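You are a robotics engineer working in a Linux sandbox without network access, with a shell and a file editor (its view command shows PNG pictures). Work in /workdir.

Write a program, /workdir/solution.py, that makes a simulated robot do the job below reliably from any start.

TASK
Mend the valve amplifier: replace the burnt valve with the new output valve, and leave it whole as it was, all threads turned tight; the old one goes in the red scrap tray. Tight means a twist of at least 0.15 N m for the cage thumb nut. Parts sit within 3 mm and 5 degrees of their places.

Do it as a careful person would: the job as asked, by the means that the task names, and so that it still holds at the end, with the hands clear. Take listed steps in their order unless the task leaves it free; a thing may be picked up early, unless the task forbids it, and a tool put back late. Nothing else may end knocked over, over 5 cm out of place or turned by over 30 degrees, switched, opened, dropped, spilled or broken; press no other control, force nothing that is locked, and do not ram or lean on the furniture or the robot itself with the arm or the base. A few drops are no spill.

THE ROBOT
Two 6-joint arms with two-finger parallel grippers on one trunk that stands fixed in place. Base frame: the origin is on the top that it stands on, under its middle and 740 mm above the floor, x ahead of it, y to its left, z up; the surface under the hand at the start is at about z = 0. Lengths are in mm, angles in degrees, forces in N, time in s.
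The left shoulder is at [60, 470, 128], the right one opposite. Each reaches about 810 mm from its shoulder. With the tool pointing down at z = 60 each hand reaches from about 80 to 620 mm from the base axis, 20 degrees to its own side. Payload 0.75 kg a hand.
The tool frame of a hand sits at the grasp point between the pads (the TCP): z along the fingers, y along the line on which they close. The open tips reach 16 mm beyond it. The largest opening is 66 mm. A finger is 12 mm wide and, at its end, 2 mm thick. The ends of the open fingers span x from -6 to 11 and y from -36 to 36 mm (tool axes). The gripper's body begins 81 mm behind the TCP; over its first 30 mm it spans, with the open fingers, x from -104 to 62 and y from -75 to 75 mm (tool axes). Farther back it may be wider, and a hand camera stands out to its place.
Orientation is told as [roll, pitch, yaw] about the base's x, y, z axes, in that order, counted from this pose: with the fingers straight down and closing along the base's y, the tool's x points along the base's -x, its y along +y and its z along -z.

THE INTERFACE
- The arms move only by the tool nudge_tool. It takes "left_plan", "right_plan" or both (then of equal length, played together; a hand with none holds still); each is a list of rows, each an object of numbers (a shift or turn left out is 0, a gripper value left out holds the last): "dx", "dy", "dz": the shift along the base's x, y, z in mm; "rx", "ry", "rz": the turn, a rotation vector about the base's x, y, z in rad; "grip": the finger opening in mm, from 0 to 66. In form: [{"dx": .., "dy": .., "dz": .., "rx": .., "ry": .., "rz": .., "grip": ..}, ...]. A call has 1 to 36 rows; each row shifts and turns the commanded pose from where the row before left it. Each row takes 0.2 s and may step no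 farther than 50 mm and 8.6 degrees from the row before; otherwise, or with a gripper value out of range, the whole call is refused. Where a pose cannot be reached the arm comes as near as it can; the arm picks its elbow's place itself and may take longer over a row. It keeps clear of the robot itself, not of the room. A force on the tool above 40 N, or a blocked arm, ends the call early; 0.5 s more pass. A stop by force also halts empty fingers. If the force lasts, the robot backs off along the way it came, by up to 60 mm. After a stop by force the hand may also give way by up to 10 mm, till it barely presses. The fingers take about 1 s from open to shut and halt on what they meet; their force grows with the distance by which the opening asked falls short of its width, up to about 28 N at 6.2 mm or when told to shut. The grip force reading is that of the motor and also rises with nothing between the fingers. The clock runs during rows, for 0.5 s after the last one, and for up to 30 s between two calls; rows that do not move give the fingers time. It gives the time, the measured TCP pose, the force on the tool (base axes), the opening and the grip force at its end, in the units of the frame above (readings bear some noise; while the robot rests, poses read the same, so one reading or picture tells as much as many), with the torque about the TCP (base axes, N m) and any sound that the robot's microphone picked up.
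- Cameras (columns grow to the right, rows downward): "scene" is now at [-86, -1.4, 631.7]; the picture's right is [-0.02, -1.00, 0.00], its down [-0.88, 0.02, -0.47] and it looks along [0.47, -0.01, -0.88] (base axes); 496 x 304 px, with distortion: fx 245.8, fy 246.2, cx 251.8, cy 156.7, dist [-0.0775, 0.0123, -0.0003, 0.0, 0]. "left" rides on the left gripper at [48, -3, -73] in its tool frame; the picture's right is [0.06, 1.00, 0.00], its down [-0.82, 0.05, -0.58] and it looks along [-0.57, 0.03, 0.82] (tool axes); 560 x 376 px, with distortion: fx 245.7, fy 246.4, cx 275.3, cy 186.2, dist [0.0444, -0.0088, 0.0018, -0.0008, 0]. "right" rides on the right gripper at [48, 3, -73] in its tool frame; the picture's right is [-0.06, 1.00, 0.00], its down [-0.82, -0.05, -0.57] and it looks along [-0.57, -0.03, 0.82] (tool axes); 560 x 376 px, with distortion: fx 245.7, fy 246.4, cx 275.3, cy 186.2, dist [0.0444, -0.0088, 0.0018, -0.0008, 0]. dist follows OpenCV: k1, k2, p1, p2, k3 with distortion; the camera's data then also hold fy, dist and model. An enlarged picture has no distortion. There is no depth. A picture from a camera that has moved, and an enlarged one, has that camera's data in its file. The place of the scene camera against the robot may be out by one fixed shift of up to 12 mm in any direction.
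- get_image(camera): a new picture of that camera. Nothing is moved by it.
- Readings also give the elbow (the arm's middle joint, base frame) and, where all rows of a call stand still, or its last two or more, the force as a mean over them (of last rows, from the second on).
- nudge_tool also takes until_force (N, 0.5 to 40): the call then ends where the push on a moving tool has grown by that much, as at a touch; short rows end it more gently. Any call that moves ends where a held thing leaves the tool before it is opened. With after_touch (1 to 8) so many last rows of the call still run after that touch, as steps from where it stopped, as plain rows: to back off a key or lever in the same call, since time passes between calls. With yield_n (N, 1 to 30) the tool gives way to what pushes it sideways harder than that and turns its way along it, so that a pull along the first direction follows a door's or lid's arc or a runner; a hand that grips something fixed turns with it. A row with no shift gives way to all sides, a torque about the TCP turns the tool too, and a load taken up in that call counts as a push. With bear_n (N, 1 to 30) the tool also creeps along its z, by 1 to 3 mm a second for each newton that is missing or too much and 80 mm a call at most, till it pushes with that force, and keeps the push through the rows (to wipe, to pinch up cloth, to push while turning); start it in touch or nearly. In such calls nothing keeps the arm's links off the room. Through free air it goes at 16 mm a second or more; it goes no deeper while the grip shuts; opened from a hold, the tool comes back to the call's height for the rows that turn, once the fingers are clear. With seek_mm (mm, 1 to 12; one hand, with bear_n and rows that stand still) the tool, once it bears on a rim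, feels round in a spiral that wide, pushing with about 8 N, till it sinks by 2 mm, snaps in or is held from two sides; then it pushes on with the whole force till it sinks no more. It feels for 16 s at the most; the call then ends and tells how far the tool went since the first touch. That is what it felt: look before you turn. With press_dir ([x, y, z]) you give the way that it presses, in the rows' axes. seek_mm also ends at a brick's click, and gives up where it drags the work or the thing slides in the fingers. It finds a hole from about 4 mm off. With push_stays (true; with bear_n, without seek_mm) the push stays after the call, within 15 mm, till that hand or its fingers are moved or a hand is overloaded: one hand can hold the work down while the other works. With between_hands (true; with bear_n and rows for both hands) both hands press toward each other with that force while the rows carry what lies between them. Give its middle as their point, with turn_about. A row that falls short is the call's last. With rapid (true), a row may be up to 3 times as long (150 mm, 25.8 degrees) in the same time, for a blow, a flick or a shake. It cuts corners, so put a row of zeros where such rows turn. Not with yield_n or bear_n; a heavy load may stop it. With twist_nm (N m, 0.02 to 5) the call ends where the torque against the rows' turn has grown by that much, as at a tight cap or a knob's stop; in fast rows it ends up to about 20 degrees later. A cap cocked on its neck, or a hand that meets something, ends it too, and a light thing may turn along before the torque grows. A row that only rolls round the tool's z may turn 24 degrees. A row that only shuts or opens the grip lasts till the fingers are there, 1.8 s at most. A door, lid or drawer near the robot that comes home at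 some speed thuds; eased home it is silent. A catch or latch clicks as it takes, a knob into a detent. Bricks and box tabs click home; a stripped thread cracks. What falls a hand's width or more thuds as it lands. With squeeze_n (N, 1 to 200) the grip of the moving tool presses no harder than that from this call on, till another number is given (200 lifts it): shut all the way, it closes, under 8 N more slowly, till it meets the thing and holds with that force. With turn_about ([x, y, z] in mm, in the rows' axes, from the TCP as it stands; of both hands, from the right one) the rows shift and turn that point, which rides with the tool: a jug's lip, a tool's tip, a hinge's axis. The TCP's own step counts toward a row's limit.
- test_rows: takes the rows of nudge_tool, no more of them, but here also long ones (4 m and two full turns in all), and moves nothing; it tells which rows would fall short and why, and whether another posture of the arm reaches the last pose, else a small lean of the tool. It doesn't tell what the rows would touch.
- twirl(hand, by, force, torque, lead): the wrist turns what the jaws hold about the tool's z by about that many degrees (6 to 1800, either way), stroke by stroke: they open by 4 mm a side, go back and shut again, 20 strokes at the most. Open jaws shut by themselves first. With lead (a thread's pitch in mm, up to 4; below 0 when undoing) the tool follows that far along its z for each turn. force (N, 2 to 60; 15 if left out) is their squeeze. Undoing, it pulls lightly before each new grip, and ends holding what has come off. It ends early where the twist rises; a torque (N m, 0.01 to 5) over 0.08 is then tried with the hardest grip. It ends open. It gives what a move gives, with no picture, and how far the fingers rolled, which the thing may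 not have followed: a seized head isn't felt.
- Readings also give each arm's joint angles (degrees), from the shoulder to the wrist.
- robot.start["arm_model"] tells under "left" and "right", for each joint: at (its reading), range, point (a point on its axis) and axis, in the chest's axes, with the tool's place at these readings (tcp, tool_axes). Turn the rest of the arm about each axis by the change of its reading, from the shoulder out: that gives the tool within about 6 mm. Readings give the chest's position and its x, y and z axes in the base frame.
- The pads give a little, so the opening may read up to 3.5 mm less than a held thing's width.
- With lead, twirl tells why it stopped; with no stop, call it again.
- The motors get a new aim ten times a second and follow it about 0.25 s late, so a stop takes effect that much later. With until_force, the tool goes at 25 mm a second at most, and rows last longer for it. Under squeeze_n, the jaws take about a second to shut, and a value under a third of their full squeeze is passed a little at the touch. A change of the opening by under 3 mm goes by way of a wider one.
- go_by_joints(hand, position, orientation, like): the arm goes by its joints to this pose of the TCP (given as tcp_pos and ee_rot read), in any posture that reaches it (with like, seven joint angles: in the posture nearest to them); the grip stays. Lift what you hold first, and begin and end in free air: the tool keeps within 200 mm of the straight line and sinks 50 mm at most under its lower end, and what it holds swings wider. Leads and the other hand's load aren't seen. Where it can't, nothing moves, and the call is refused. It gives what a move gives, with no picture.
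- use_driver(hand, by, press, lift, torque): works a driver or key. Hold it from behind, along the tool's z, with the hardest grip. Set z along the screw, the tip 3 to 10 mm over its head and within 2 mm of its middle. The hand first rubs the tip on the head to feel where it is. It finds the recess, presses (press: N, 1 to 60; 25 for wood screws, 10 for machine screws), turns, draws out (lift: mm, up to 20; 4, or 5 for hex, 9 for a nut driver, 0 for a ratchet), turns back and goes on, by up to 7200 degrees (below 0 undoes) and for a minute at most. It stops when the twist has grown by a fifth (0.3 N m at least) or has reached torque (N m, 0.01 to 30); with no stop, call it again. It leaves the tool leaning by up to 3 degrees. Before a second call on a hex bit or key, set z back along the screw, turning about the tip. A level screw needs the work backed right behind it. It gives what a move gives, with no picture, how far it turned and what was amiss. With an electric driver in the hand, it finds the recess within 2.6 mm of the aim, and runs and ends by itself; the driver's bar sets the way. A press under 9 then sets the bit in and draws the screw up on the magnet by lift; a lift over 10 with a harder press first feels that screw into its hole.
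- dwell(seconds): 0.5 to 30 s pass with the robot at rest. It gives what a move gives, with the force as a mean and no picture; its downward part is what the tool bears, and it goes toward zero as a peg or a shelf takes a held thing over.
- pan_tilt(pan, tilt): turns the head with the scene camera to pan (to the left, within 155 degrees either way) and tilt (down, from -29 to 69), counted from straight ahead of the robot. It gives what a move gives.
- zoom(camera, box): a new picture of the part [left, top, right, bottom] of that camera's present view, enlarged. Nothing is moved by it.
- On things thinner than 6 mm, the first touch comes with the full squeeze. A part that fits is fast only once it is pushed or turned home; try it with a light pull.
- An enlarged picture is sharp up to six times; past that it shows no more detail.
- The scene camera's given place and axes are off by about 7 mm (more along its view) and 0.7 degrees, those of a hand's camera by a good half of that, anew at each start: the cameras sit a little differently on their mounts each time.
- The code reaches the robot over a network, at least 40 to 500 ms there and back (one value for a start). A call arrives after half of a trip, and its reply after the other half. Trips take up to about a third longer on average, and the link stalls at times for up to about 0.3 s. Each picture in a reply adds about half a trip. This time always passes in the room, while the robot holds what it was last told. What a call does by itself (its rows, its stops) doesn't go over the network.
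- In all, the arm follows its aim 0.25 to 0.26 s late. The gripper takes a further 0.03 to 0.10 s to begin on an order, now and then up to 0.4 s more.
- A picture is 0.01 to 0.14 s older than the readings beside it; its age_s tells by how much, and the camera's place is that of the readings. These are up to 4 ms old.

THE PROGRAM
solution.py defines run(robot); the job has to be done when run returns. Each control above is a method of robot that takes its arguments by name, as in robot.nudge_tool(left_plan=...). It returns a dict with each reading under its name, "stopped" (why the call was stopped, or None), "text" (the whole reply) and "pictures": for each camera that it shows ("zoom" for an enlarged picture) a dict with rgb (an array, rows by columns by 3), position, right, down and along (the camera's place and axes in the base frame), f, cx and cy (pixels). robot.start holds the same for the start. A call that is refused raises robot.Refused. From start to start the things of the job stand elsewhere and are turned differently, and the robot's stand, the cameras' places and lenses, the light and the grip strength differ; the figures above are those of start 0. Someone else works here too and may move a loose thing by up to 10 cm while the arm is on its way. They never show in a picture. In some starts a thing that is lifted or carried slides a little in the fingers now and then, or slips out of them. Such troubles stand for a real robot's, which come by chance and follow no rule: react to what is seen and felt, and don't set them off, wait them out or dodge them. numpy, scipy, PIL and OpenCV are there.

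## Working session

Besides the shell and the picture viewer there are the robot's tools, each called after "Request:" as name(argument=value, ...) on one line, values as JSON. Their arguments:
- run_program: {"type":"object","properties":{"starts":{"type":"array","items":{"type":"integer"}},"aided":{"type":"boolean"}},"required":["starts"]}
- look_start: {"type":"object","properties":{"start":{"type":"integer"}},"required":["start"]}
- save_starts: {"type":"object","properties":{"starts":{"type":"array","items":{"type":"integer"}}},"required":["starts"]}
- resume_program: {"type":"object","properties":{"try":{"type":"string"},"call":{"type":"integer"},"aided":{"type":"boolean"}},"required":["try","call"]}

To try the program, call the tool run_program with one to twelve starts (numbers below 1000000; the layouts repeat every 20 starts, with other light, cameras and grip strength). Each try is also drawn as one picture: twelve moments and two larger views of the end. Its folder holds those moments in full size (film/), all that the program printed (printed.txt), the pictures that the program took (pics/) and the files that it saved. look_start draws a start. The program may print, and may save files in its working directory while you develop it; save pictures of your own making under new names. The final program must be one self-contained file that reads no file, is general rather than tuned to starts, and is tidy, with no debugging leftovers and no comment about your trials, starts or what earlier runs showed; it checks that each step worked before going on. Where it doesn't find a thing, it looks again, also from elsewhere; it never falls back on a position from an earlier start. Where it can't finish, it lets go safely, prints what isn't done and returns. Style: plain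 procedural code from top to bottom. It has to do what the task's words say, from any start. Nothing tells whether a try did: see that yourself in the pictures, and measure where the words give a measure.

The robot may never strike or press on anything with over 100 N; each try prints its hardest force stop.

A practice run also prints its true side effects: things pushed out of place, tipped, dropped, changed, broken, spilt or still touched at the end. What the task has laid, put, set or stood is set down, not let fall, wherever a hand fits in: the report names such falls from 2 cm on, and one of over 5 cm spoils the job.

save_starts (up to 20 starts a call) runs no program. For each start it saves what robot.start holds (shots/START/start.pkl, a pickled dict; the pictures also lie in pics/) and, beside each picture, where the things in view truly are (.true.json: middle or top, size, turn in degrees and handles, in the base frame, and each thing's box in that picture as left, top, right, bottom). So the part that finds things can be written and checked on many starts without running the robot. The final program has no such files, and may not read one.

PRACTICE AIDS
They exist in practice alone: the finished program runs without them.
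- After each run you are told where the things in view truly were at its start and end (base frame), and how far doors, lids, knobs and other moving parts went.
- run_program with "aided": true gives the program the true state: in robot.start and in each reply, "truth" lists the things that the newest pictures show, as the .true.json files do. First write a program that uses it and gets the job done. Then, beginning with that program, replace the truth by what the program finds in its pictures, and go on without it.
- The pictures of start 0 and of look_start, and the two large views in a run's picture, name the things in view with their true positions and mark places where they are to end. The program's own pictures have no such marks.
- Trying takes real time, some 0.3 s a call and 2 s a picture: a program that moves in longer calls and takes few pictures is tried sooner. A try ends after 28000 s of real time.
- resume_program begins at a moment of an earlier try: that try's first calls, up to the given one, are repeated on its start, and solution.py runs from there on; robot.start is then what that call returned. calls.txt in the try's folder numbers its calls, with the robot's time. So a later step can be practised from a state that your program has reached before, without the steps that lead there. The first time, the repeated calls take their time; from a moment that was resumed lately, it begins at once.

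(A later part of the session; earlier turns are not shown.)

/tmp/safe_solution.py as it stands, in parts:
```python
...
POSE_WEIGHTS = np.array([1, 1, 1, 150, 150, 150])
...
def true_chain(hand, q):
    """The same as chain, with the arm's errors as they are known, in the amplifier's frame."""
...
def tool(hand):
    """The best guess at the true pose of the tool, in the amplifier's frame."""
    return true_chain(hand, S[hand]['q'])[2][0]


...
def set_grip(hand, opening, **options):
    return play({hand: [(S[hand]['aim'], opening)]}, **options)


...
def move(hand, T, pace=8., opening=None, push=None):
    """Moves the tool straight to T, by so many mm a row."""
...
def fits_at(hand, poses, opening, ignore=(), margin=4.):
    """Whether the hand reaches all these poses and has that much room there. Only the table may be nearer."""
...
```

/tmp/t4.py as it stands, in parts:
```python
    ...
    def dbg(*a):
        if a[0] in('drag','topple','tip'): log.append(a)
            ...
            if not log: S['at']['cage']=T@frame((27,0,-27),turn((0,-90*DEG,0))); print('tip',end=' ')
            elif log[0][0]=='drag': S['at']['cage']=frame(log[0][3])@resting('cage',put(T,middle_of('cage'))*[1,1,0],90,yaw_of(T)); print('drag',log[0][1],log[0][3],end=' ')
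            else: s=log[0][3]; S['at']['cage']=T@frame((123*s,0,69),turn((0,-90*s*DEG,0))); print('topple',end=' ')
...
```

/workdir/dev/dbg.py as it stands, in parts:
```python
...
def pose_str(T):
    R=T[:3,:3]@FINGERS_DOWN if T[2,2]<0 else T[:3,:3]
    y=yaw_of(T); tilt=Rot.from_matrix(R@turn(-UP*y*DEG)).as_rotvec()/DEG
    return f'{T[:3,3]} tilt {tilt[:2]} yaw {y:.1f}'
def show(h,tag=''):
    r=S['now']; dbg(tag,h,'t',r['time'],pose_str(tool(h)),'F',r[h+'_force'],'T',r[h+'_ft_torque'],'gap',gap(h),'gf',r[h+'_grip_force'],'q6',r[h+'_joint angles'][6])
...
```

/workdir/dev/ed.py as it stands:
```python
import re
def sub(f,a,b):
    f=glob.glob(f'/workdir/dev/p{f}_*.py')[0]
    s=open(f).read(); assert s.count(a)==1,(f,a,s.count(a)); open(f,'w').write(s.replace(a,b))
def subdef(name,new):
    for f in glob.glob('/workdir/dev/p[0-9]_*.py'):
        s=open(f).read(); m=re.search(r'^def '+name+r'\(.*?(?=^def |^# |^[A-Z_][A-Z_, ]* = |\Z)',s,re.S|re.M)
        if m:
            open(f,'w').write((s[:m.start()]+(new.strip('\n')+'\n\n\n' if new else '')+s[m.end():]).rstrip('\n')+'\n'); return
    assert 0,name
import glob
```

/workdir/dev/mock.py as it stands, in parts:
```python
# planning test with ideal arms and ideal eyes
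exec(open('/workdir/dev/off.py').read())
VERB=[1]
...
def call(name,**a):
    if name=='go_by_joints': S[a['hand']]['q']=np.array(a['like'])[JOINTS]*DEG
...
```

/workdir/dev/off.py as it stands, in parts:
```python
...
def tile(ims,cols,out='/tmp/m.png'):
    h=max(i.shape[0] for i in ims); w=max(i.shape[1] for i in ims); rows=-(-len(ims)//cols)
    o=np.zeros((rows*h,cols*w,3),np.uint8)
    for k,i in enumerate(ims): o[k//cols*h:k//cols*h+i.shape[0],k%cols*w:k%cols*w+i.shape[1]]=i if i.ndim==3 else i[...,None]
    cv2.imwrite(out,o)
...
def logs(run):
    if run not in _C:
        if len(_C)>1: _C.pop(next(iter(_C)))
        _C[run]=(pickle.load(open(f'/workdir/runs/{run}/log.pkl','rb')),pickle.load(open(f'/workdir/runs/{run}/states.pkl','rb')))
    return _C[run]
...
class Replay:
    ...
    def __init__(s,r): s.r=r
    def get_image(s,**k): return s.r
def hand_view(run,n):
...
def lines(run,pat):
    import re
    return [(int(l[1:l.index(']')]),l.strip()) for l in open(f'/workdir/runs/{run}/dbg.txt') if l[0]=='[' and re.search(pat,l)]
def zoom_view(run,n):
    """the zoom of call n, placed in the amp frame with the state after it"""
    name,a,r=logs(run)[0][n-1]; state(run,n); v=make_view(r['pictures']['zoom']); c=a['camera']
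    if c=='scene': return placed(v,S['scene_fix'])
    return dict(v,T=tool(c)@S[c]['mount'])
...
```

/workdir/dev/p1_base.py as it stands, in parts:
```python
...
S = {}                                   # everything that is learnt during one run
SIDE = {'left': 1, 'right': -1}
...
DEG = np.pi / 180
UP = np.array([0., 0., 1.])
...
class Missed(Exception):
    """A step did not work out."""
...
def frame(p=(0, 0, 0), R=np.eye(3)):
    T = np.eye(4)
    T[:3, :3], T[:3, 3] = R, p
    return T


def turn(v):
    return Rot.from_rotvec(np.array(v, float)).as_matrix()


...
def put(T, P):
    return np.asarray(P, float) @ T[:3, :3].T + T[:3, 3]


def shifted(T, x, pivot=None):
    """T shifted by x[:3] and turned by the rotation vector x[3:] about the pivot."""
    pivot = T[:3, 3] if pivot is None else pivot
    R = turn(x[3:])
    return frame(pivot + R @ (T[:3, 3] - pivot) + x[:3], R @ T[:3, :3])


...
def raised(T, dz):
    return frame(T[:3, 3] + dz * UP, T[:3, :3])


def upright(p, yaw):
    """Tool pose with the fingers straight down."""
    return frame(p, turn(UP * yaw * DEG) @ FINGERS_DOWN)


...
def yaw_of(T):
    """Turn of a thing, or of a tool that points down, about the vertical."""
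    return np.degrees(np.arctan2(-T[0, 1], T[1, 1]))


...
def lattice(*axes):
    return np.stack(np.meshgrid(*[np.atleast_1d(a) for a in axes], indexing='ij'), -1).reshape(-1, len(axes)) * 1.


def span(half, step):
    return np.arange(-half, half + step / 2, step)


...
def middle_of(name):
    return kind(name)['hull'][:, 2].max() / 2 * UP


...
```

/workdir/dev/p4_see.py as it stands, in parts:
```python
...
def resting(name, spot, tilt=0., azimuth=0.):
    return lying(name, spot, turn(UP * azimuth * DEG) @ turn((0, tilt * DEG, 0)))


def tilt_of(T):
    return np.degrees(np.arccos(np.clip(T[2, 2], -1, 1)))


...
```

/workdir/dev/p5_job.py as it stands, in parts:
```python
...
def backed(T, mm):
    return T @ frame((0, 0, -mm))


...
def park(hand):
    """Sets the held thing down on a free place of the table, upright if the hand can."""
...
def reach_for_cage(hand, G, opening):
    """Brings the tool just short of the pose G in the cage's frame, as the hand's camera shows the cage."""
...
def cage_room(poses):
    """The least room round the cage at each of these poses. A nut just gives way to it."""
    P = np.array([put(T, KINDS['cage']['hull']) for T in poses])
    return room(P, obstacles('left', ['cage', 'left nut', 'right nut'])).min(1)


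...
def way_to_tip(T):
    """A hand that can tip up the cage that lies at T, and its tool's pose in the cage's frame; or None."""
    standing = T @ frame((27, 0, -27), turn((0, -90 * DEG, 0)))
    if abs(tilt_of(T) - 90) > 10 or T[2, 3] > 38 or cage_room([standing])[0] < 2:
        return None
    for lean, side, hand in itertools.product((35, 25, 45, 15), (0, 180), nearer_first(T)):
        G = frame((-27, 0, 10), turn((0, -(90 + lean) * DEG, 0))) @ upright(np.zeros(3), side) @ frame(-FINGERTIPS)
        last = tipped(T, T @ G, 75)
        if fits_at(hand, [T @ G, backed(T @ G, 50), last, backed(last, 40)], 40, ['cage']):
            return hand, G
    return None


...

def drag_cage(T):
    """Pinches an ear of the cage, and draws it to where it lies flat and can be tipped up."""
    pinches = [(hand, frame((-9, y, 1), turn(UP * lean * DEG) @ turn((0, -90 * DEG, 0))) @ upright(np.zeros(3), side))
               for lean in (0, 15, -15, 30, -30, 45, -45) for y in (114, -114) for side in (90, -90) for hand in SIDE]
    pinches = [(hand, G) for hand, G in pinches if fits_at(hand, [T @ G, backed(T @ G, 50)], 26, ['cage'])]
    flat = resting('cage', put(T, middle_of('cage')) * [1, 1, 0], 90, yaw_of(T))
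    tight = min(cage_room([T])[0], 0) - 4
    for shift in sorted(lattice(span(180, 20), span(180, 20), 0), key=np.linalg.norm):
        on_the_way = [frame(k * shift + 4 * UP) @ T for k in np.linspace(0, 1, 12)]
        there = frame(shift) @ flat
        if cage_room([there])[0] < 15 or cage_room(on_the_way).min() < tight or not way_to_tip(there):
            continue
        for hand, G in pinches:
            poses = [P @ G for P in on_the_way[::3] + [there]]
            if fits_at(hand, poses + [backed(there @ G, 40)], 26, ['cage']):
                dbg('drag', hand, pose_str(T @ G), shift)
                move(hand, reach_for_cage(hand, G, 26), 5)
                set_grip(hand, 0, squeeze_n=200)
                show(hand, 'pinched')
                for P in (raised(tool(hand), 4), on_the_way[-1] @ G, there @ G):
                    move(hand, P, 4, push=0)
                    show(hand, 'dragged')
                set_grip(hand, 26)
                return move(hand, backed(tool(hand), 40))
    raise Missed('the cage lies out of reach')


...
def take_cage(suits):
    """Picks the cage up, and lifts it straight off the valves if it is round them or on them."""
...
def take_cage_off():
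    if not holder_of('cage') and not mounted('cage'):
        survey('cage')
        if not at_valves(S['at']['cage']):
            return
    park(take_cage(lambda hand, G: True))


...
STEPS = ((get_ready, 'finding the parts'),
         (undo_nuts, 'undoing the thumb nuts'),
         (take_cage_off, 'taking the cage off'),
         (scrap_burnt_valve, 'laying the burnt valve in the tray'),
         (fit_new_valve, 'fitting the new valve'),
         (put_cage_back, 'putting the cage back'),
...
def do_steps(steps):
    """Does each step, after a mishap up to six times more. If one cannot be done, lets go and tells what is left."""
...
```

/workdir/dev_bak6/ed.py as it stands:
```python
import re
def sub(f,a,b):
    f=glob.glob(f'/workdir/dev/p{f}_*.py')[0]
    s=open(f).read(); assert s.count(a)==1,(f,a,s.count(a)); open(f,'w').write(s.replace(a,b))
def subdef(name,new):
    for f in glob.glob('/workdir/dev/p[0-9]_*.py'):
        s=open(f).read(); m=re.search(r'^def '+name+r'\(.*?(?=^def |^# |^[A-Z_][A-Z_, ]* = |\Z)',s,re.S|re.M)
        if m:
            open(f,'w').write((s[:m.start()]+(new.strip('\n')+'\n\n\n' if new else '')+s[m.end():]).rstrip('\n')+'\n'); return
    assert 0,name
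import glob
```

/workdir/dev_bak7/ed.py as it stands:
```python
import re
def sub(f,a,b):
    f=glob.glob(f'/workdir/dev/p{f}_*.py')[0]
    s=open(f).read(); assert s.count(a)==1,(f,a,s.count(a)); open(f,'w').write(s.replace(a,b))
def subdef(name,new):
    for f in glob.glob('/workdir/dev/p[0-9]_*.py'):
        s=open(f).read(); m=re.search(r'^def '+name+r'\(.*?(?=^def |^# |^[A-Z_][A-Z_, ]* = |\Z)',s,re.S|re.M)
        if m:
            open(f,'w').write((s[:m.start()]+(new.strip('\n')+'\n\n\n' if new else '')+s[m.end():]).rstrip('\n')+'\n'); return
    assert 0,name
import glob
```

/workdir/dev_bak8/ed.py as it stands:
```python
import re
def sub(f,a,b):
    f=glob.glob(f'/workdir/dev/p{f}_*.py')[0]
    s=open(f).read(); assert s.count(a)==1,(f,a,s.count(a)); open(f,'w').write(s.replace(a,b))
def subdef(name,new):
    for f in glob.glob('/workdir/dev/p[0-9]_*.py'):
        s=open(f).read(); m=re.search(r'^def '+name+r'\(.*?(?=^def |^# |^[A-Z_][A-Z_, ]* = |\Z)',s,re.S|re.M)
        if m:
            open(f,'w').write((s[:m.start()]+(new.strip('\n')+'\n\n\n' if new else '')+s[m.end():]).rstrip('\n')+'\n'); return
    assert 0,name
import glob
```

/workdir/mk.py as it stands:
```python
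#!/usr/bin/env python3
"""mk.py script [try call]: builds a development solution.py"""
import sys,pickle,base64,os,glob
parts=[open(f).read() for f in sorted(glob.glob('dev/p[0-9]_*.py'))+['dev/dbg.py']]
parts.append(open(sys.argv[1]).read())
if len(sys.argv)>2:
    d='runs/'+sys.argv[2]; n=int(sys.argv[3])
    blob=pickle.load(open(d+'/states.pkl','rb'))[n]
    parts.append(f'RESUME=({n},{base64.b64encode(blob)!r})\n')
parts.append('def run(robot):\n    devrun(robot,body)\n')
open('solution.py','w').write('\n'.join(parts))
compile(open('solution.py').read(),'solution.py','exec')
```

```bash
cd /workdir; cat > /tmp/e5.py <<'E'
import glob; exec(open('/workdir/dev/ed.py').read())
subdef('drag_cage','''def drag_cage(T):
    """Pinches an ear of the cage, and draws it to where it lies flat and can be tipped up."""
    pinches = [(hand, frame((-9, y, 1), turn(UP * lean * DEG) @ turn((0, -90 * DEG, 0))) @ upright(np.zeros(3), side))
               for lean in sorted(span(45, 15), key=abs) for y in (114, -114) for side in (90, -90) for hand in SIDE]
    pinches = [(hand, G) for hand, G in pinches if fits_at(hand, [T @ G, backed(T @ G, 50)], 26, ['cage'])]
    middle, tight = put(T, middle_of('cage')), min(cage_room([T])[0], 0) - 4
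    flat = resting('cage', middle * [1, 1, 0], 90, yaw_of(T))
    steps = lattice(span(210, 30), span(210, 30), 0, 0, 0, span(120, 30) * DEG) if pinches else []
    for step in sorted(steps, key=lambda step: np.linalg.norm(step * POSE_WEIGHTS)):
        way = [raised(shifted(T, k * step, middle), 4) for k in np.linspace(0, 1, 13)] + [shifted(flat, step, middle)]
        if cage_room(way[-1:])[0] < 15 or cage_room(way).min() < tight or not way_to_tip(way[-1]):
            continue
        for hand, G in pinches:
            if fits_at(hand, [P @ G for P in way[1::2]] + [backed(way[-1] @ G, 40)], 26, ['cage']):
                dbg('drag', hand, pose_str(T @ G), step)
                move(hand, reach_for_cage(hand, G, 26), 5)
                set_grip(hand, 0, squeeze_n=200)
                show(hand, 'pinched')
                for P in way[:-1:3] + way[-1:]:
                    move(hand, P @ G, 4, push=0)
                    show(hand, 'dragged')
                set_grip(hand, 26)
                return move(hand, backed(tool(hand), 40))
    raise Missed('the cage lies out of reach')
''')
sub(5,"(35, 25, 45, 15), (0, 180)","(35, 25, 45, 15, 5), (0, 180)")
E
python3 /tmp/e5.py; sed -i "s/S\['at'\]\['cage'\]=frame(log\[0\]\[3\])@resting('cage',put(T,middle_of('cage'))\*\[1,1,0\],90,yaw_of(T))/S['at']['cage']=shifted(resting('cage',put(T,middle_of('cage'))*[1,1,0],90,yaw_of(T)),log[0][3],put(T,middle_of('cage')))/; s/log\[0\]\[1\],log\[0\]\[3\],end/log[0][1],log[0][3][[0,1,5]],end/" /tmp/t4.py; timeout 560 python3 /tmp/t4.py 1 | grep -v "OK [0-5]$"
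cat > dev/g3.py <<'E'
# practice only: lets go of the cage at random on its way, to try the recovery
_follow=follow
RNG=np.random.default_rng(); ARMED=[0]
def follow(hand,Q,opening=None,push=None):
    if S[hand]['held']=='cage' and ARMED[0] and len(Q)>7 and push is None:
        P=(true_chain(hand,Q)[2]@S[hand]['hold'])[:,:3,3]
        ks=[k for k in range(2,len(Q)) if 15<abs(P[k,1])<290 and P[k,2]>100]
        if ks:
            ARMED[0]=0; y=RNG.uniform(15,290); k=min(ks,key=lambda k:abs(abs(P[k,1])-y))
            _follow(hand,Q[:k+1],opening,push)
            dbg('DROP',pose_str(tool(hand)@S[hand]['hold']))
            call('nudge_tool',**{hand+'_plan':[dict(grip=66)]})
            set_grip(hand,0)
            raise Missed('dropped, and held again')
    return _follow(hand,Q,opening,push)
def arm(): ARMED[0]=1
def off():
    take_cage_off()
    if tilt_of(S['at']['cage'])>5 or S['at']['cage'][2,3]>8: park(take_cage(lambda h,G: True))
def body():
    do_steps(STEPS[:2]+((arm,'arm'),(off,'off'),(arm,'arm'),(put_cage_back,'back'))*2)
E
./mk.py dev/g3.py; cp -r dev dev_bak9
```

```text
| 404 side [ 53. 282.   0.] 72 90 the cage lies out of reach 0
| 417 top [-51. 316.   0.] -37 180 the cage lies out of reach 0
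topple | 409 top [-40. 228.   0.] -57 180 the cage lies out of reach 0
topple | 409 top [ 93. 266.   0.] -88 180 the cage lies out of reach 0
topple | 415 top [ 31. 230.   0.] 82 180 the cage lies out of reach 6
topple drag left [-60.  90.   0.] tip | 415 top [ 66. 331.   0.] 23 180 OK 6
| 415 side [-33. 201.   0.] -38 90 the cage lies out of reach 4
| 415 side [ 73. 300.   0.] -13 90 the cage lies out of reach 5
| 415 side [-94. 187.   0.] 90 -90 the cage lies out of reach 4
topple drag left [-60.  90.   0.] tip | 415 top [109. 363.   0.] 24 180 OK 6
22 30
```

```bash
cd /workdir; tail -8 solution.py; ls runs | tail -2
```

```text
def off():
    take_cage_off()
    if tilt_of(S['at']['cage'])>5 or S['at']['cage'][2,3]>8: park(take_cage(lambda h,G: True))
def body():
    do_steps(STEPS[:2]+((arm,'arm'),(off,'off'),(arm,'arm'),(put_cage_back,'back'))*2)

def run(robot):
    devrun(robot,body)
037_start417
037_start418
```

Request:
run_program(starts=[400,402,403,404,407,408,409,413,415,417], aided=true)

```text
start 400: the program ran to its end; ended at 3001 s after 899 calls; force stops 0; side effects: none; picture: runs/038_start400/film.png
truly, at the start (base frame, mm): valve cage middle [252.0, 50.0, 104.0], turned -90.0 degrees; output valve middle [252.0, 104.0, 100.0], turned -90.0 degrees; output valve middle [135.0, -181.0, 43.0], turned 143.0 degrees; rectifier valve middle [252.0, -4.0, 100.0], turned -90.0 degrees; cage thumb nut middle [252.0, 172.0, 68.0], turned -90.0 degrees; cage thumb nut middle [252.0, -72.0, 68.0], turned -90.0 degrees; burnt valve middle [252.0, 50.0, 100.0], turned -90.0 degrees; red scrap tray top [345.0, -225.0, 4.0], turned -90.0 degrees; amplifier chassis middle [293.0, 50.0, 62.0], turned -90.0 degrees; scrap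 tray middle [345.0, -225.0, 17.0], turned -90.0 degrees; valve holder middle [235.0, -270.0, 10.0], turned 0.0 degrees; leaflet middle [595.0, 81.0, 133.0], turned -95.0 degrees
truly, at the end (base frame, mm): valve cage middle [88.0, 254.0, 27.0], turned 12.0 degrees; output valve middle [252.0, 104.0, 100.0], turned -90.0 degrees; output valve middle [135.0, -181.0, 43.0], turned 143.0 degrees; rectifier valve middle [252.0, -4.0, 100.0], turned -90.0 degrees; cage thumb nut middle [228.0, 266.0, 10.0], turned -60.0 degrees; cage thumb nut middle [228.0, -137.0, 10.0], turned 148.0 degrees; burnt valve middle [252.0, 50.0, 100.0], turned -90.0 degrees; red scrap tray top [345.0, -225.0, 4.0], turned -90.0 degrees; valve holder middle [235.0, -270.0, 10.0], turned 0.0 degrees; scrap tray middle [345.0, -225.0, 17.0], turned -90.0 degrees; amplifier chassis middle [293.0, 50.0, 62.0], turned -90.0 degrees
off: the cage slipped out of the fingers
off: there is no good grip on the cage
off: the cage is not where it was
off: the cage is not where it was
off: the cage is not where it was
off: the fingers did not get the cage
off: the fingers did not get the cage
Not done: off, arm, back, arm, off, arm, back.

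start 402: the program ran to its end; ended at 1126 s after 365 calls; force stops 0; side effects: va cage is still touched; picture: runs/038_start402/film.png
truly, at the start (base frame, mm): valve cage middle [202.0, 100.0, 104.0], turned -90.0 degrees; output valve middle [202.0, 154.0, 100.0], turned -90.0 degrees; output valve middle [42.0, 138.0, 43.0], turned 111.0 degrees; rectifier valve middle [202.0, 46.0, 100.0], turned -90.0 degrees; cage thumb nut middle [202.0, 222.0, 68.0], turned -90.0 degrees; cage thumb nut middle [202.0, -22.0, 68.0], turned -90.0 degrees; burnt valve middle [202.0, 100.0, 100.0], turned -90.0 degrees; red scrap tray top [295.0, -175.0, 4.0], turned -90.0 degrees; amplifier chassis middle [243.0, 100.0, 62.0], turned -90.0 degrees; leaflet middle [524.0, 91.0, 133.0], turned -86.0 degrees; valve holder middle [185.0, -220.0, 10.0], turned 0.0 degrees; scrap tray middle [295.0, -175.0, 17.0], turned -90.0 degrees
truly, at the end (base frame, mm): valve cage middle [150.0, 264.0, 78.0], turned -76.0 degrees; output valve middle [202.0, 154.0, 100.0], turned -90.0 degrees; output valve middle [42.0, 138.0, 43.0], turned 111.0 degrees; rectifier valve middle [202.0, 46.0, 100.0], turned -90.0 degrees; cage thumb nut middle [272.0, 312.0, 10.0], turned -52.0 degrees; cage thumb nut middle [113.0, -83.0, 10.0], turned -28.0 degrees; burnt valve middle [202.0, 100.0, 100.0], turned -90.0 degrees; red scrap tray top [295.0, -175.0, 4.0], turned -90.0 degrees; valve holder middle [185.0, -220.0, 10.0], turned 0.0 degrees; amplifier chassis middle [243.0, 100.0, 62.0], turned -90.0 degrees; scrap tray middle [295.0, -175.0, 17.0], turned -90.0 degrees; leaflet middle [524.0, 91.0, 133.0], turned -86.0 degrees
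off: the cage slipped out of the fingers
off: the cage lies out of reach
off: the cage lies out of reach
off: the cage lies out of reach
off: the cage lies out of reach
off: the cage lies out of reach
off: the cage lies out of reach
Not done: off, arm, back, arm, off, arm, back.

start 403: the program ran to its end; ended at 709 s after 336 calls; force stops 0; side effects: none; picture: runs/038_start403/film.png
truly, at the start (base frame, mm): valve cage middle [252.0, 50.0, 104.0], turned -90.0 degrees; output valve middle [252.0, 104.0, 100.0], turned -90.0 degrees; output valve middle [114.0, 8.0, 43.0], turned 144.0 degrees; rectifier valve middle [252.0, -4.0, 100.0], turned -90.0 degrees; cage thumb nut middle [252.0, 172.0, 68.0], turned -90.0 degrees; cage thumb nut middle [252.0, -72.0, 68.0], turned -90.0 degrees; burnt valve middle [252.0, 50.0, 100.0], turned -90.0 degrees; red scrap tray top [345.0, -225.0, 4.0], turned -90.0 degrees; amplifier chassis middle [293.0, 50.0, 62.0], turned -90.0 degrees; scrap tray middle [345.0, -225.0, 17.0], turned -90.0 degrees; leaflet middle [532.0, -54.0, 133.0], turned -89.0 degrees; valve holder middle [235.0, -270.0, 10.0], turned 0.0 degrees
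truly, at the end (base frame, mm): valve cage middle [253.0, 50.0, 104.0], turned -90.0 degrees; output valve middle [252.0, 104.0, 100.0], turned -90.0 degrees; output valve middle [114.0, 8.0, 43.0], turned 144.0 degrees; rectifier valve middle [252.0, -4.0, 100.0], turned -90.0 degrees; cage thumb nut middle [228.0, 263.0, 10.0], turned -72.0 degrees; cage thumb nut middle [164.0, -138.0, 10.0], turned -3.0 degrees; burnt valve middle [252.0, 50.0, 100.0], turned -90.0 degrees; red scrap tray top [345.0, -225.0, 4.0], turned -90.0 degrees; amplifier chassis middle [293.0, 50.0, 62.0], turned -90.0 degrees; valve holder middle [235.0, -270.0, 10.0], turned 0.0 degrees; scrap tray middle [345.0, -225.0, 17.0], turned -90.0 degrees; leaflet middle [532.0, -54.0, 133.0], turned -89.0 degrees
off: the cage slipped out of the fingers
back: the cage slipped out of the fingers
off: the cage slipped out of the fingers
back: the cage slipped out of the fingers
The amplifier is mended.

start 404: the program ran to its end; ended at 493 s after 254 calls; force stops 0; side effects: va cage is still touched; picture: runs/038_start404/film.png
truly, at the start (base frame, mm): valve cage middle [202.0, 100.0, 104.0], turned -90.0 degrees; output valve middle [202.0, 154.0, 100.0], turned -90.0 degrees; output valve middle [60.0, 93.0, 43.0], turned -83.0 degrees; rectifier valve middle [202.0, 46.0, 100.0], turned -90.0 degrees; cage thumb nut middle [202.0, 222.0, 68.0], turned -90.0 degrees; cage thumb nut middle [202.0, -22.0, 68.0], turned -90.0 degrees; burnt valve middle [202.0, 100.0, 100.0], turned -90.0 degrees; red scrap tray top [295.0, -175.0, 4.0], turned -90.0 degrees; amplifier chassis middle [243.0, 100.0, 62.0], turned -90.0 degrees; leaflet middle [520.0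, 64.0, 133.0], turned -82.0 degrees; valve holder middle [185.0, -220.0, 10.0], turned 0.0 degrees; scrap tray middle [295.0, -175.0, 17.0], turned -90.0 degrees
truly, at the end (base frame, mm): valve cage middle [65.0, 271.0, 54.0], turned -124.0 degrees; output valve middle [202.0, 154.0, 100.0], turned -90.0 degrees; output valve middle [60.0, 93.0, 43.0], turned -83.0 degrees; rectifier valve middle [202.0, 46.0, 100.0], turned -90.0 degrees; cage thumb nut middle [242.0, 312.0, 10.0], turned -135.0 degrees; cage thumb nut middle [116.0, -89.0, 10.0], turned -12.0 degrees; burnt valve middle [202.0, 100.0, 100.0], turned -90.0 degrees; red scrap tray top [295.0, -175.0, 4.0], turned -90.0 degrees; valve holder middle [185.0, -220.0, 10.0], turned 0.0 degrees; scrap tray middle [295.0, -175.0, 17.0], turned -90.0 degrees; amplifier chassis middle [243.0, 100.0, 62.0], turned -90.0 degrees; leaflet middle [520.0, 64.0, 133.0], turned -82.0 degrees
off: the cage slipped out of the fingers
off: the cage lies out of reach
off: the cage lies out of reach
off: the cage lies out of reach
off: the cage lies out of reach
off: the cage lies out of reach
off: the cage lies out of reach
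Not done: off, arm, back, arm, off, arm, back.

start 407: the program ran to its end; ended at 1801 s after 502 calls; force stops 0; side effects: none; picture: runs/038_start407/film.png
truly, at the start (base frame, mm): valve cage middle [152.0, 0.0, 104.0], turned -90.0 degrees; output valve middle [152.0, 54.0, 100.0], turned -90.0 degrees; output valve middle [41.0, -135.0, 43.0], turned 90.0 degrees; rectifier valve middle [152.0, -54.0, 100.0], turned -90.0 degrees; cage thumb nut middle [152.0, 122.0, 68.0], turned -90.0 degrees; cage thumb nut middle [152.0, -122.0, 68.0], turned -90.0 degrees; burnt valve middle [152.0, 0.0, 100.0], turned -90.0 degrees; red scrap tray top [245.0, -275.0, 4.0], turned -90.0 degrees; scrap tray middle [245.0, -275.0, 17.0], turned -90.0 degrees; valve holder middle [135.0, -320.0, 10.0], turned 0.0 degrees
truly, at the end (base frame, mm): valve cage middle [29.0, 217.0, 27.0], turned -113.0 degrees; output valve middle [152.0, 54.0, 100.0], turned -90.0 degrees; output valve middle [41.0, -135.0, 43.0], turned 90.0 degrees; rectifier valve middle [152.0, -54.0, 100.0], turned -90.0 degrees; cage thumb nut middle [121.0, 199.0, 10.0], turned -92.0 degrees; cage thumb nut middle [81.0, -189.0, 10.0], turned -6.0 degrees; burnt valve middle [152.0, 0.0, 100.0], turned -90.0 degrees; red scrap tray top [245.0, -275.0, 4.0], turned -90.0 degrees; scrap tray middle [245.0, -275.0, 17.0], turned -90.0 degrees; valve holder middle [135.0, -320.0, 10.0], turned 0.0 degrees; leaflet middle [454.0, 48.0, 133.0], turned -77.0 degrees; amplifier chassis middle [193.0, 0.0, 62.0], turned -90.0 degrees
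off: the cage slipped out of the fingers
off: the cage is nowhere to be seen
off: the cage is not where it was
off: the cage is not where it was
off: the cage is not where it was
off: the cage lies out of reach
off: the cage is not where it was
Not done: off, arm, back, arm, off, arm, back.

start 408: the program ran to its end; ended at 2667 s after 899 calls; force stops 0; side effects: none; picture: runs/038_start408/film.png
truly, at the start (base frame, mm): valve cage middle [202.0, 50.0, 104.0], turned -90.0 degrees; output valve middle [202.0, 104.0, 100.0], turned -90.0 degrees; output valve middle [5.0, -183.0, 43.0], turned 43.0 degrees; rectifier valve middle [202.0, -4.0, 100.0], turned -90.0 degrees; cage thumb nut middle [202.0, 172.0, 68.0], turned -90.0 degrees; cage thumb nut middle [202.0, -72.0, 68.0], turned -90.0 degrees; burnt valve middle [202.0, 50.0, 100.0], turned -90.0 degrees; red scrap tray top [295.0, -225.0, 4.0], turned -90.0 degrees; amplifier chassis middle [243.0, 50.0, 62.0], turned -90.0 degrees; scrap tray middle [295.0, -225.0, 17.0], turned -90.0 degrees; leaflet middle [514.0, -5.0, 133.0], turned -84.0 degrees; valve holder middle [185.0, -270.0, 10.0], turned 0.0 degrees
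truly, at the end (base frame, mm): valve cage middle [247.0, 321.0, 48.0], turned -100.0 degrees; output valve middle [202.0, 104.0, 100.0], turned -90.0 degrees; output valve middle [5.0, -183.0, 43.0], turned 43.0 degrees; rectifier valve middle [202.0, -4.0, 100.0], turned -90.0 degrees; cage thumb nut middle [340.0, 248.0, 10.0], turned -126.0 degrees; cage thumb nut middle [115.0, -139.0, 10.0], turned -4.0 degrees; burnt valve middle [202.0, 50.0, 100.0], turned -90.0 degrees; red scrap tray top [295.0, -225.0, 4.0], turned -90.0 degrees; valve holder middle [185.0, -270.0, 10.0], turned 0.0 degrees; scrap tray middle [295.0, -225.0, 17.0], turned -90.0 degrees; amplifier chassis middle [243.0, 50.0, 62.0], turned -90.0 degrees; leaflet middle [514.0, -5.0, 133.0], turned -84.0 degrees
off: the cage slipped out of the fingers
off: there is no good grip on the cage
off: there is no good grip on the cage
off: there is no good grip on the cage
off: there is no good grip on the cage
off: there is no good grip on the cage
off: there is no good grip on the cage
Not done: off, arm, back, arm, off, arm, back.

start 409: the program ran to its end; ended at 1827 s after 931 calls; force stops 0; side effects: none; picture: runs/038_start409/film.png
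truly, at the start (base frame, mm): valve cage middle [152.0, 50.0, 104.0], turned -90.0 degrees; output valve middle [152.0, 104.0, 100.0], turned -90.0 degrees; output valve middle [41.0, 115.0, 43.0], turned 72.0 degrees; rectifier valve middle [152.0, -4.0, 100.0], turned -90.0 degrees; cage thumb nut middle [152.0, 172.0, 68.0], turned -90.0 degrees; cage thumb nut middle [152.0, -72.0, 68.0], turned -90.0 degrees; burnt valve middle [152.0, 50.0, 100.0], turned -90.0 degrees; red scrap tray top [245.0, -225.0, 4.0], turned -90.0 degrees; amplifier chassis middle [193.0, 50.0, 62.0], turned -90.0 degrees; leaflet middle [430.0, 23.0, 133.0], turned -86.0 degrees; scrap tray middle [245.0, -225.0, 17.0], turned -90.0 degrees; valve holder middle [135.0, -270.0, 10.0], turned 0.0 degrees
truly, at the end (base frame, mm): valve cage middle [308.0, 389.0, 27.0], turned -36.0 degrees; output valve middle [152.0, 104.0, 100.0], turned -90.0 degrees; output valve middle [41.0, 115.0, 43.0], turned 72.0 degrees; rectifier valve middle [152.0, -4.0, 100.0], turned -90.0 degrees; cage thumb nut middle [127.0, 229.0, 10.0], turned 84.0 degrees; cage thumb nut middle [66.0, -137.0, 10.0], turned -53.0 degrees; burnt valve middle [152.0, 50.0, 100.0], turned -90.0 degrees; red scrap tray top [245.0, -225.0, 4.0], turned -90.0 degrees; scrap tray middle [245.0, -225.0, 17.0], turned -90.0 degrees; valve holder middle [135.0, -270.0, 10.0], turned 0.0 degrees; amplifier chassis middle [193.0, 50.0, 62.0], turned -90.0 degrees; leaflet middle [465.0, 17.0, 133.0], turned -94.0 degrees
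off: the cage slipped out of the fingers
back: the cage is not where it was
back: the cage slipped out of the fingers
back: there is no good grip on the cage
back: there is no good grip on the cage
back: there is no good grip on the cage
back: there is no good grip on the cage
back: there is no good grip on the cage
Not done: back, arm, off, arm, back.

start 413: the program ran to its end; ended at 2347 s after 779 calls; force stops 0; side effects: none; picture: runs/038_start413/film.png
truly, at the start (base frame, mm): valve cage middle [252.0, 100.0, 104.0], turned -90.0 degrees; output valve middle [252.0, 154.0, 100.0], turned -90.0 degrees; output valve middle [116.0, -114.0, 43.0], turned 74.0 degrees; rectifier valve middle [252.0, 46.0, 100.0], turned -90.0 degrees; cage thumb nut middle [252.0, 222.0, 68.0], turned -90.0 degrees; cage thumb nut middle [252.0, -22.0, 68.0], turned -90.0 degrees; burnt valve middle [252.0, 100.0, 100.0], turned -90.0 degrees; red scrap tray top [345.0, -175.0, 4.0], turned -90.0 degrees; amplifier chassis middle [293.0, 100.0, 62.0], turned -90.0 degrees; scrap tray middle [345.0, -175.0, 17.0], turned -90.0 degrees; valve holder middle [235.0, -220.0, 10.0], turned 0.0 degrees; leaflet middle [557.0, 191.0, 133.0], turned -106.0 degrees
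truly, at the end (base frame, mm): valve cage middle [279.0, 181.0, 137.0], turned -79.0 degrees; output valve middle [256.0, 153.0, 102.0], turned -90.0 degrees; output valve middle [116.0, -114.0, 43.0], turned 74.0 degrees; rectifier valve middle [252.0, 46.0, 100.0], turned -90.0 degrees; cage thumb nut middle [226.0, 295.0, 10.0], turned -5.0 degrees; cage thumb nut middle [228.0, -89.0, 10.0], turned 139.0 degrees; burnt valve middle [251.0, 101.0, 102.0], turned -91.0 degrees; red scrap tray top [345.0, -175.0, 4.0], turned -90.0 degrees; valve holder middle [235.0, -220.0, 10.0], turned 0.0 degrees; scrap tray middle [345.0, -175.0, 17.0], turned -90.0 degrees; amplifier chassis middle [293.0, 100.0, 62.0], turned -90.0 degrees; leaflet middle [557.0, 191.0, 133.0], turned -106.0 degrees
off: the cage slipped out of the fingers
back: the cage is not where it was
back: the cage slipped out of the fingers
back: the cage is nowhere to be seen
back: the cage is nowhere to be seen
back: the cage is nowhere to be seen
back: the amplifier is not where it was
back: the cage lies out of reach
Not done: back, arm, off, arm, back.

start 415: the program ran to its end; ended at 1048 s after 332 calls; force stops 0; side effects: none; picture: runs/038_start415/film.png
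truly, at the start (base frame, mm): valve cage middle [152.0, 100.0, 104.0], turned -90.0 degrees; output valve middle [152.0, 154.0, 100.0], turned -90.0 degrees; output valve middle [63.0, 90.0, 43.0], turned -73.0 degrees; rectifier valve middle [152.0, 46.0, 100.0], turned -90.0 degrees; cage thumb nut middle [152.0, 222.0, 68.0], turned -90.0 degrees; cage thumb nut middle [152.0, -22.0, 68.0], turned -90.0 degrees; burnt valve middle [152.0, 100.0, 100.0], turned -90.0 degrees; red scrap tray top [245.0, -175.0, 4.0], turned -90.0 degrees; leaflet middle [422.0, 226.0, 133.0], turned -97.0 degrees; valve holder middle [135.0, -220.0, 10.0], turned 0.0 degrees; scrap tray middle [245.0, -175.0, 17.0], turned -90.0 degrees
truly, at the end (base frame, mm): valve cage middle [334.0, 299.0, 27.0], turned -88.0 degrees; output valve middle [152.0, 154.0, 100.0], turned -90.0 degrees; output valve middle [63.0, 90.0, 43.0], turned -73.0 degrees; rectifier valve middle [152.0, 46.0, 100.0], turned -90.0 degrees; cage thumb nut middle [49.0, 217.0, 10.0], turned -135.0 degrees; cage thumb nut middle [80.0, -88.0, 10.0], turned -36.0 degrees; burnt valve middle [152.0, 100.0, 100.0], turned -90.0 degrees; red scrap tray top [245.0, -175.0, 4.0], turned -90.0 degrees; scrap tray middle [245.0, -175.0, 17.0], turned -90.0 degrees; leaflet middle [496.0, 214.0, 133.0], turned -101.0 degrees; valve holder middle [135.0, -220.0, 10.0], turned 0.0 degrees; amplifier chassis middle [193.0, 100.0, 62.0], turned -90.0 degrees
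off: the cage slipped out of the fingers
off: the cage lies out of reach
off: the cage lies out of reach
off: the cage lies out of reach
off: the cage lies out of reach
off: the cage lies out of reach
off: the cage lies out of reach
Not done: off, arm, back, arm, off, arm, back.

start 417: the program ran to its end; ended at 3202 s after 1054 calls; force stops 0; side effects: none; picture: runs/038_start417/film.png
truly, at the start (base frame, mm): valve cage middle [252.0, 50.0, 104.0], turned -90.0 degrees; output valve middle [252.0, 104.0, 100.0], turned -90.0 degrees; output valve middle [139.0, -160.0, 43.0], turned 107.0 degrees; rectifier valve middle [252.0, -4.0, 100.0], turned -90.0 degrees; cage thumb nut middle [252.0, 172.0, 68.0], turned -90.0 degrees; cage thumb nut middle [252.0, -72.0, 68.0], turned -90.0 degrees; burnt valve middle [252.0, 50.0, 100.0], turned -90.0 degrees; red scrap tray top [345.0, -225.0, 4.0], turned -90.0 degrees; amplifier chassis middle [293.0, 50.0, 62.0], turned -90.0 degrees; scrap tray middle [345.0, -225.0, 17.0], turned -90.0 degrees; valve holder middle [235.0, -270.0, 10.0], turned 0.0 degrees; leaflet middle [541.0, -75.0, 133.0], turned -86.0 degrees
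truly, at the end (base frame, mm): valve cage middle [87.0, 88.0, 48.0], turned 102.0 degrees; output valve middle [252.0, 104.0, 100.0], turned -90.0 degrees; output valve middle [139.0, -160.0, 43.0], turned 107.0 degrees; rectifier valve middle [252.0, -4.0, 100.0], turned -90.0 degrees; cage thumb nut middle [228.0, 262.0, 10.0], turned -63.0 degrees; cage thumb nut middle [227.0, -139.0, 10.0], turned 148.0 degrees; burnt valve middle [252.0, 50.0, 100.0], turned -90.0 degrees; red scrap tray top [345.0, -225.0, 4.0], turned -90.0 degrees; valve holder middle [235.0, -270.0, 10.0], turned 0.0 degrees; scrap tray middle [345.0, -225.0, 17.0], turned -90.0 degrees; amplifier chassis middle [293.0, 50.0, 62.0], turned -90.0 degrees; leaflet middle [541.0, -75.0, 133.0], turned -86.0 degrees
off: the cage slipped out of the fingers
off: the cage lies out of reach
back: the cage slipped out of the fingers
back: there is no good grip on the cage
back: there is no good grip on the cage
back: there is no good grip on the cage
back: the left hand finds no clear way
back: there is no good grip on the cage
back: there is no good grip on the cage
Not done: back, arm, off, arm, back.
```

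```bash
cd /workdir; for s in 400 402 403 404 407 408 409 413 415 417; do echo == $s; grep -E "DROP|right cage|\] drag |\] topple|TROUBLE|pop|snap" runs/038_start$s/dbg.txt | head -9 | sed 's/\[(\[/(/; s/np.float64//g' | awk '{for(i=1;i<=NF;i++) if($i~/^-?[0-9]+\.[0-9][0-9][0-9]+,?$/) $i=sprintf("%.0f",$i); print}' | cut -c1-165; done
```

```text
== 400
[101] DROP [ 25.18  63.4  170.54] tilt [0.45 0.25] yaw 0.3
[103] TROUBLE off the cage slipped out of the fingers 
[183] right cage [-104.6   104.03   59.46] tilt [86.98 -1.2 ] yaw 100.2 93.36 None (-112.0, 151.0, 56.0], 10.0, 93)]
[183] drag left [-212.96   86.14   27.58] tilt [ -0.08 -20.96] yaw -171.1 [-30.  60.   0.   0.   0.   0.]
[231] right cage [-127.73  169.6    24.45] tilt [-88.09 -13.78] yaw 98.9 89.16 left (-139.0, 210.0, 27.0], 9.0, 90)]
[288] right cage [-126.83  163.99   24.58] tilt [-87.93 -15.2 ] yaw 99.9 89.23 right (-139.0, 204.0, 27.0], 10.0, 90)]
[347] right cage [-126.72  162.36   25.12] tilt [-87.8  -15.95] yaw 100.3 89.23 right (-139.0, 203.0, 27.0], 11.0, 90)]
[404] right cage [-127.49  165.34   24.5 ] tilt [-86.81 -20.47] yaw 103.3 89.19 None (-142.0, 205.0, 27.0], 14.0, 90)]
[404] drag left [-238.62  139.96   33.64] tilt [0.78 0.25] yaw -166.7 [-30.   0.   0.   0.   0.   0.]
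== 402
[109] DROP [ 56.22 146.21 161.59] tilt [-0.45  0.13] yaw 0.2
[111] TROUBLE off the cage slipped out of the fingers 
[173] right cage [-296.83 -558.12  132.18] tilt [47.26 -2.39] yaw 159.7 132.71 None (-53.0, 164.0, 78.0], -76.0, 109)]
[173] TROUBLE off the cage lies out of reach 
[211] right cage [-296.15 -557.85  132.57] tilt [47.26 -1.95] yaw 161.8 132.72 None (-53.0, 164.0, 78.0], -76.0, 109)]
[211] TROUBLE off the cage lies out of reach 
[249] right cage [-295.42 -557.65  132.95] tilt [47.26 -1.45] yaw 161.5 132.73 None (-53.0, 164.0, 78.0], -76.0, 109)]
[249] TROUBLE off the cage lies out of reach 
[287] right cage [-296.16 -557.92  132.49] tilt [47.26 -2.06] yaw 161.8 132.72 None (-53.0, 164.0, 78.0], -76.0, 110)]
== 403
[97] DROP [ 51.16 271.83 106.67] tilt [-0.03 -0.29] yaw 0.0
[99] TROUBLE off the cage slipped out of the fingers 
[158] DROP [ 26.24 221.29 162.87] tilt [0.3  0.32] yaw 0.1
[160] TROUBLE back the cage slipped out of the fingers 
[225] DROP [ 48.49 272.22 107.56] tilt [-0.07 -0.07] yaw -0.0
[227] TROUBLE off the cage slipped out of the fingers 
[288] DROP [ 48.22 271.56 103.32] tilt [-0.06  0.31] yaw -0.2
[290] TROUBLE back the cage slipped out of the fingers 
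== 404
[110] DROP [ 52.36 171.2  176.15] tilt [0.02 0.06] yaw -0.0
[112] TROUBLE off the cage slipped out of the fingers 
[137] right cage [-163.26  190.05   87.99] tilt [-22.17 -33.64] yaw -34.0 139.71 None (-137.0, 171.0, 54.0], -124.0, 140)]
[137] TROUBLE off the cage lies out of reach 
[160] right cage [-163.26  190.06   87.95] tilt [-22.16 -33.65] yaw -34.0 139.71 None (-137.0, 171.0, 54.0], -124.0, 140)]
[160] TROUBLE off the cage lies out of reach 
[183] right cage [-163.3   190.04   88.12] tilt [-22.16 -33.61] yaw -34.0 139.74 None (-137.0, 171.0, 54.0], -124.0, 140)]
[183] TROUBLE off the cage lies out of reach 
[206] right cage [-163.3   189.97   88.06] tilt [-22.14 -33.63] yaw -34.0 139.74 None (-137.0, 171.0, 54.0], -124.0, 140)]
== 407
[96] DROP [ 64.15 176.5  169.56] tilt [-0.21 -0.1 ] yaw -0.1
[98] TROUBLE off the cage slipped out of the fingers 
[215] TROUBLE off the cage is nowhere to be seen 
[262] TROUBLE off the cage is not where it was 
[305] TROUBLE off the cage is not where it was 
[347] TROUBLE off the cage is not where it was 
[386] right cage [ -45.45 -448.38   83.72] tilt [43.08 -3.23] yaw -49.8 43.16 None (-123.0, 217.0, 27.0], -113.0, 90)]
[386] drag right [  22.29 -381.74  147.35] tilt [-45.31 -32.24] yaw 0.2 [210.   0.   0.   0.   0.   0.]
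[453] right cage [-121.63 -165.96  112.82] tilt [24.64 67.96] yaw 163.0 107.72 None (-123.0, 217.0, 27.0], -113.0, 90)]
== 408
[101] DROP [ 63.39 245.41 141.22] tilt [ 0.07 -0.08] yaw -0.3
[103] TROUBLE off the cage slipped out of the fingers 
[144] right cage [-102.78 -461.69   84.36] tilt [45.26  4.13] yaw -130.8 45.39 None (-67.0, 237.0, 48.0], -91.0, 180)]
[144] drag right [-167.66 -396.37  152.21] tilt [-43.21  34.05] yaw 0.2 [210. -30.   0.   0.   0.   0.]
[170] right cage [-102.81 -461.78   84.31] tilt [45.25  4.17] yaw -130.9 45.38 None (-67.0, 237.0, 48.0], -91.0, 180)]
[170] drag right [-167.59 -396.43  152.22] tilt [-43.24  34.1 ] yaw 0.2 [210. -30.   0.   0.   0.   0.]
[196] right cage [-103.16 -461.87   84.23] tilt [45.24  4.19] yaw -130.8 45.38 None (-67.0, 237.0, 48.0], -91.0, 180)]
[196] drag right [-167.97 -396.55  152.14] tilt [-43.26  34.08] yaw 0.3 [210. -30.   0.   0.   0.   0.]
[222] right cage [-101.44 -461.07   85.04] tilt [45.24  4.19] yaw -131.6 45.38 None (-67.0, 237.0, 48.0], -91.0, 180)]
== 409
[102] DROP [107.56 189.68 177.66] tilt [-0.19 -0.24] yaw -0.1
[104] TROUBLE off the cage slipped out of the fingers 
[162] TROUBLE back the cage is not where it was 
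[193] DROP [101.67 153.82 173.98] tilt [0.15 0.2 ] yaw 1.3
[195] TROUBLE back the cage slipped out of the fingers 
[220] right cage [148.6  171.08  82.01] tilt [ -0.51 -51.51] yaw -0.5 128.49 None (186.0, 170.0, 51.0], -91.0, 127)]
[220] drag left [155.88 285.04  88.21] tilt [ 0.23 38.49] yaw 89.5 [ 30. 180.   0.   0.   0.   0.]
[240] right cage [169.45 353.    27.71] tilt [ 1.14 89.41] yaw -0.4 89.42 left (217.0, 350.0, 27.0], -91.0, 90)]
[272] right cage [167.41 353.27  28.03] tilt [ 2.19 89.51] yaw -1.1 89.53 left (215.0, 350.0, 27.0], -91.0, 90)]
== 413
[111] DROP [ 80.6  219.96 166.56] tilt [-0.08  0.32] yaw -0.2
[113] TROUBLE off the cage slipped out of the fingers 
[162] right cage [ 66.51 191.13  67.06] tilt [ 2.15 85.85] yaw 165.7 94.55 None (21.0, 201.0, 62.0], -105.0, 96)]
[162] drag left [ 91.52 296.15  29.33] tilt [-24.2    0.69] yaw -102.3 [ 0.   90.    0.    0.    0.    0.52]
[184] right cage [ 65.01 305.28  37.71] tilt [ 19.59 -87.7 ] yaw -163.6 89.81 left (19.0, 291.0, 38.0], -74.0, 90)]
[217] right cage [ 57.41 304.89  27.05] tilt [ 30.22 -84.61] yaw -160.5 89.84 left (13.0, 288.0, 27.0], -71.0, 90)]
[276] TROUBLE back the cage is not where it was 
[305] DROP [ 32.8   50.11 165.73] tilt [-0.06  0.13] yaw 0.0
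[307] TROUBLE back the cage slipped out of the fingers 
== 415
[96] DROP [121.19 195.88 154.13] tilt [-0.02  0.26] yaw 0.3
[98] TROUBLE off the cage slipped out of the fingers 
[140] right cage [135.52 198.28  25.48] tilt [-3.51 89.05] yaw 2.6 89.12 None (182.0, 199.0, 27.0], -88.0, 90)]
[140] TROUBLE off the cage lies out of reach 
[178] right cage [135.5  198.24  25.52] tilt [-3.51 89.03] yaw 2.6 89.10 None (182.0, 199.0, 27.0], -88.0, 90)]
[178] TROUBLE off the cage lies out of reach 
[216] right cage [135.18 198.02  26.09] tilt [-3.48 89.08] yaw 2.6 89.14 None (182.0, 199.0, 27.0], -88.0, 90)]
[216] TROUBLE off the cage lies out of reach 
[254] right cage [135.55 198.25  25.49] tilt [-3.54 89.05] yaw 2.7 89.12 None (182.0, 199.0, 27.0], -88.0, 90)]
== 417
[103] DROP [ 31.84 101.05 173.28] tilt [0.34 0.84] yaw 0.1
[105] TROUBLE off the cage slipped out of the fingers 
[162] right cage [-95.45 108.53  61.93] tilt [85.33  3.37] yaw 103.8 94.94 None (-105.0, 155.0, 58.0], 14.0, 95)]
[162] drag left [-202.24   84.13   29.11] tilt [ -0.4  -21.75] yaw -168.1 [-60.  30.   0.   0.   0.   0.]
[205] right cage [-152.32  142.21   24.69] tilt [87.   22.29] yaw 104.1 90.19 right (-162.0, 184.0, 27.0], 13.0, 90)]
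[247] right cage [-32.3  -93.37 100.84] tilt [ 19.9  -88.06] yaw 2.8 90.09 None (-168.0, 188.0, 27.0], 19.0, 90)]
[247] TROUBLE off the cage lies out of reach 
[319] right cage [-154.37  149.88   25.44] tilt [-84.81 -27.95] yaw 108.0 89.30 right (-168.0, 188.0, 27.0], 19.0, 90)]
[373] right cage [-152.7   138.23   23.82] tilt [-85.09 -27.92] yaw 108.2 89.55 right (-165.0, 180.0, 27.0], 18.0, 90)]
```

```bash
cd /workdir; rm -f /tmp/m.png; cat > /tmp/t1.py <<'E'
exec(open('/workdir/dev/off.py').read())
ims=[]
for s in (400,402,403,404,407,408,409,413,415,417):
    r=f'038_start{s}'; L=logs(r)[0]
    for n0,l in lines(r,'DROP'):
        for n in range(n0,n0+30):
            name,a,rep=L[n]
            if name=='get_image' and a['camera']=='scene':
                im=rep['pictures']['scene']['rgb'][60:,:330,::-1].copy(); im=cv2.resize(im,None,fx=1.4,fy=1.4,interpolation=cv2.INTER_CUBIC); cv2.putText(im,f'{s} {n0} '+l.split('DROP')[1][:24],(5,330),0,.5,(0,255,255),1); ims.append(im); break
tile(ims,4)
E
python3 /tmp/t1.py
```

```text
(no output)
```

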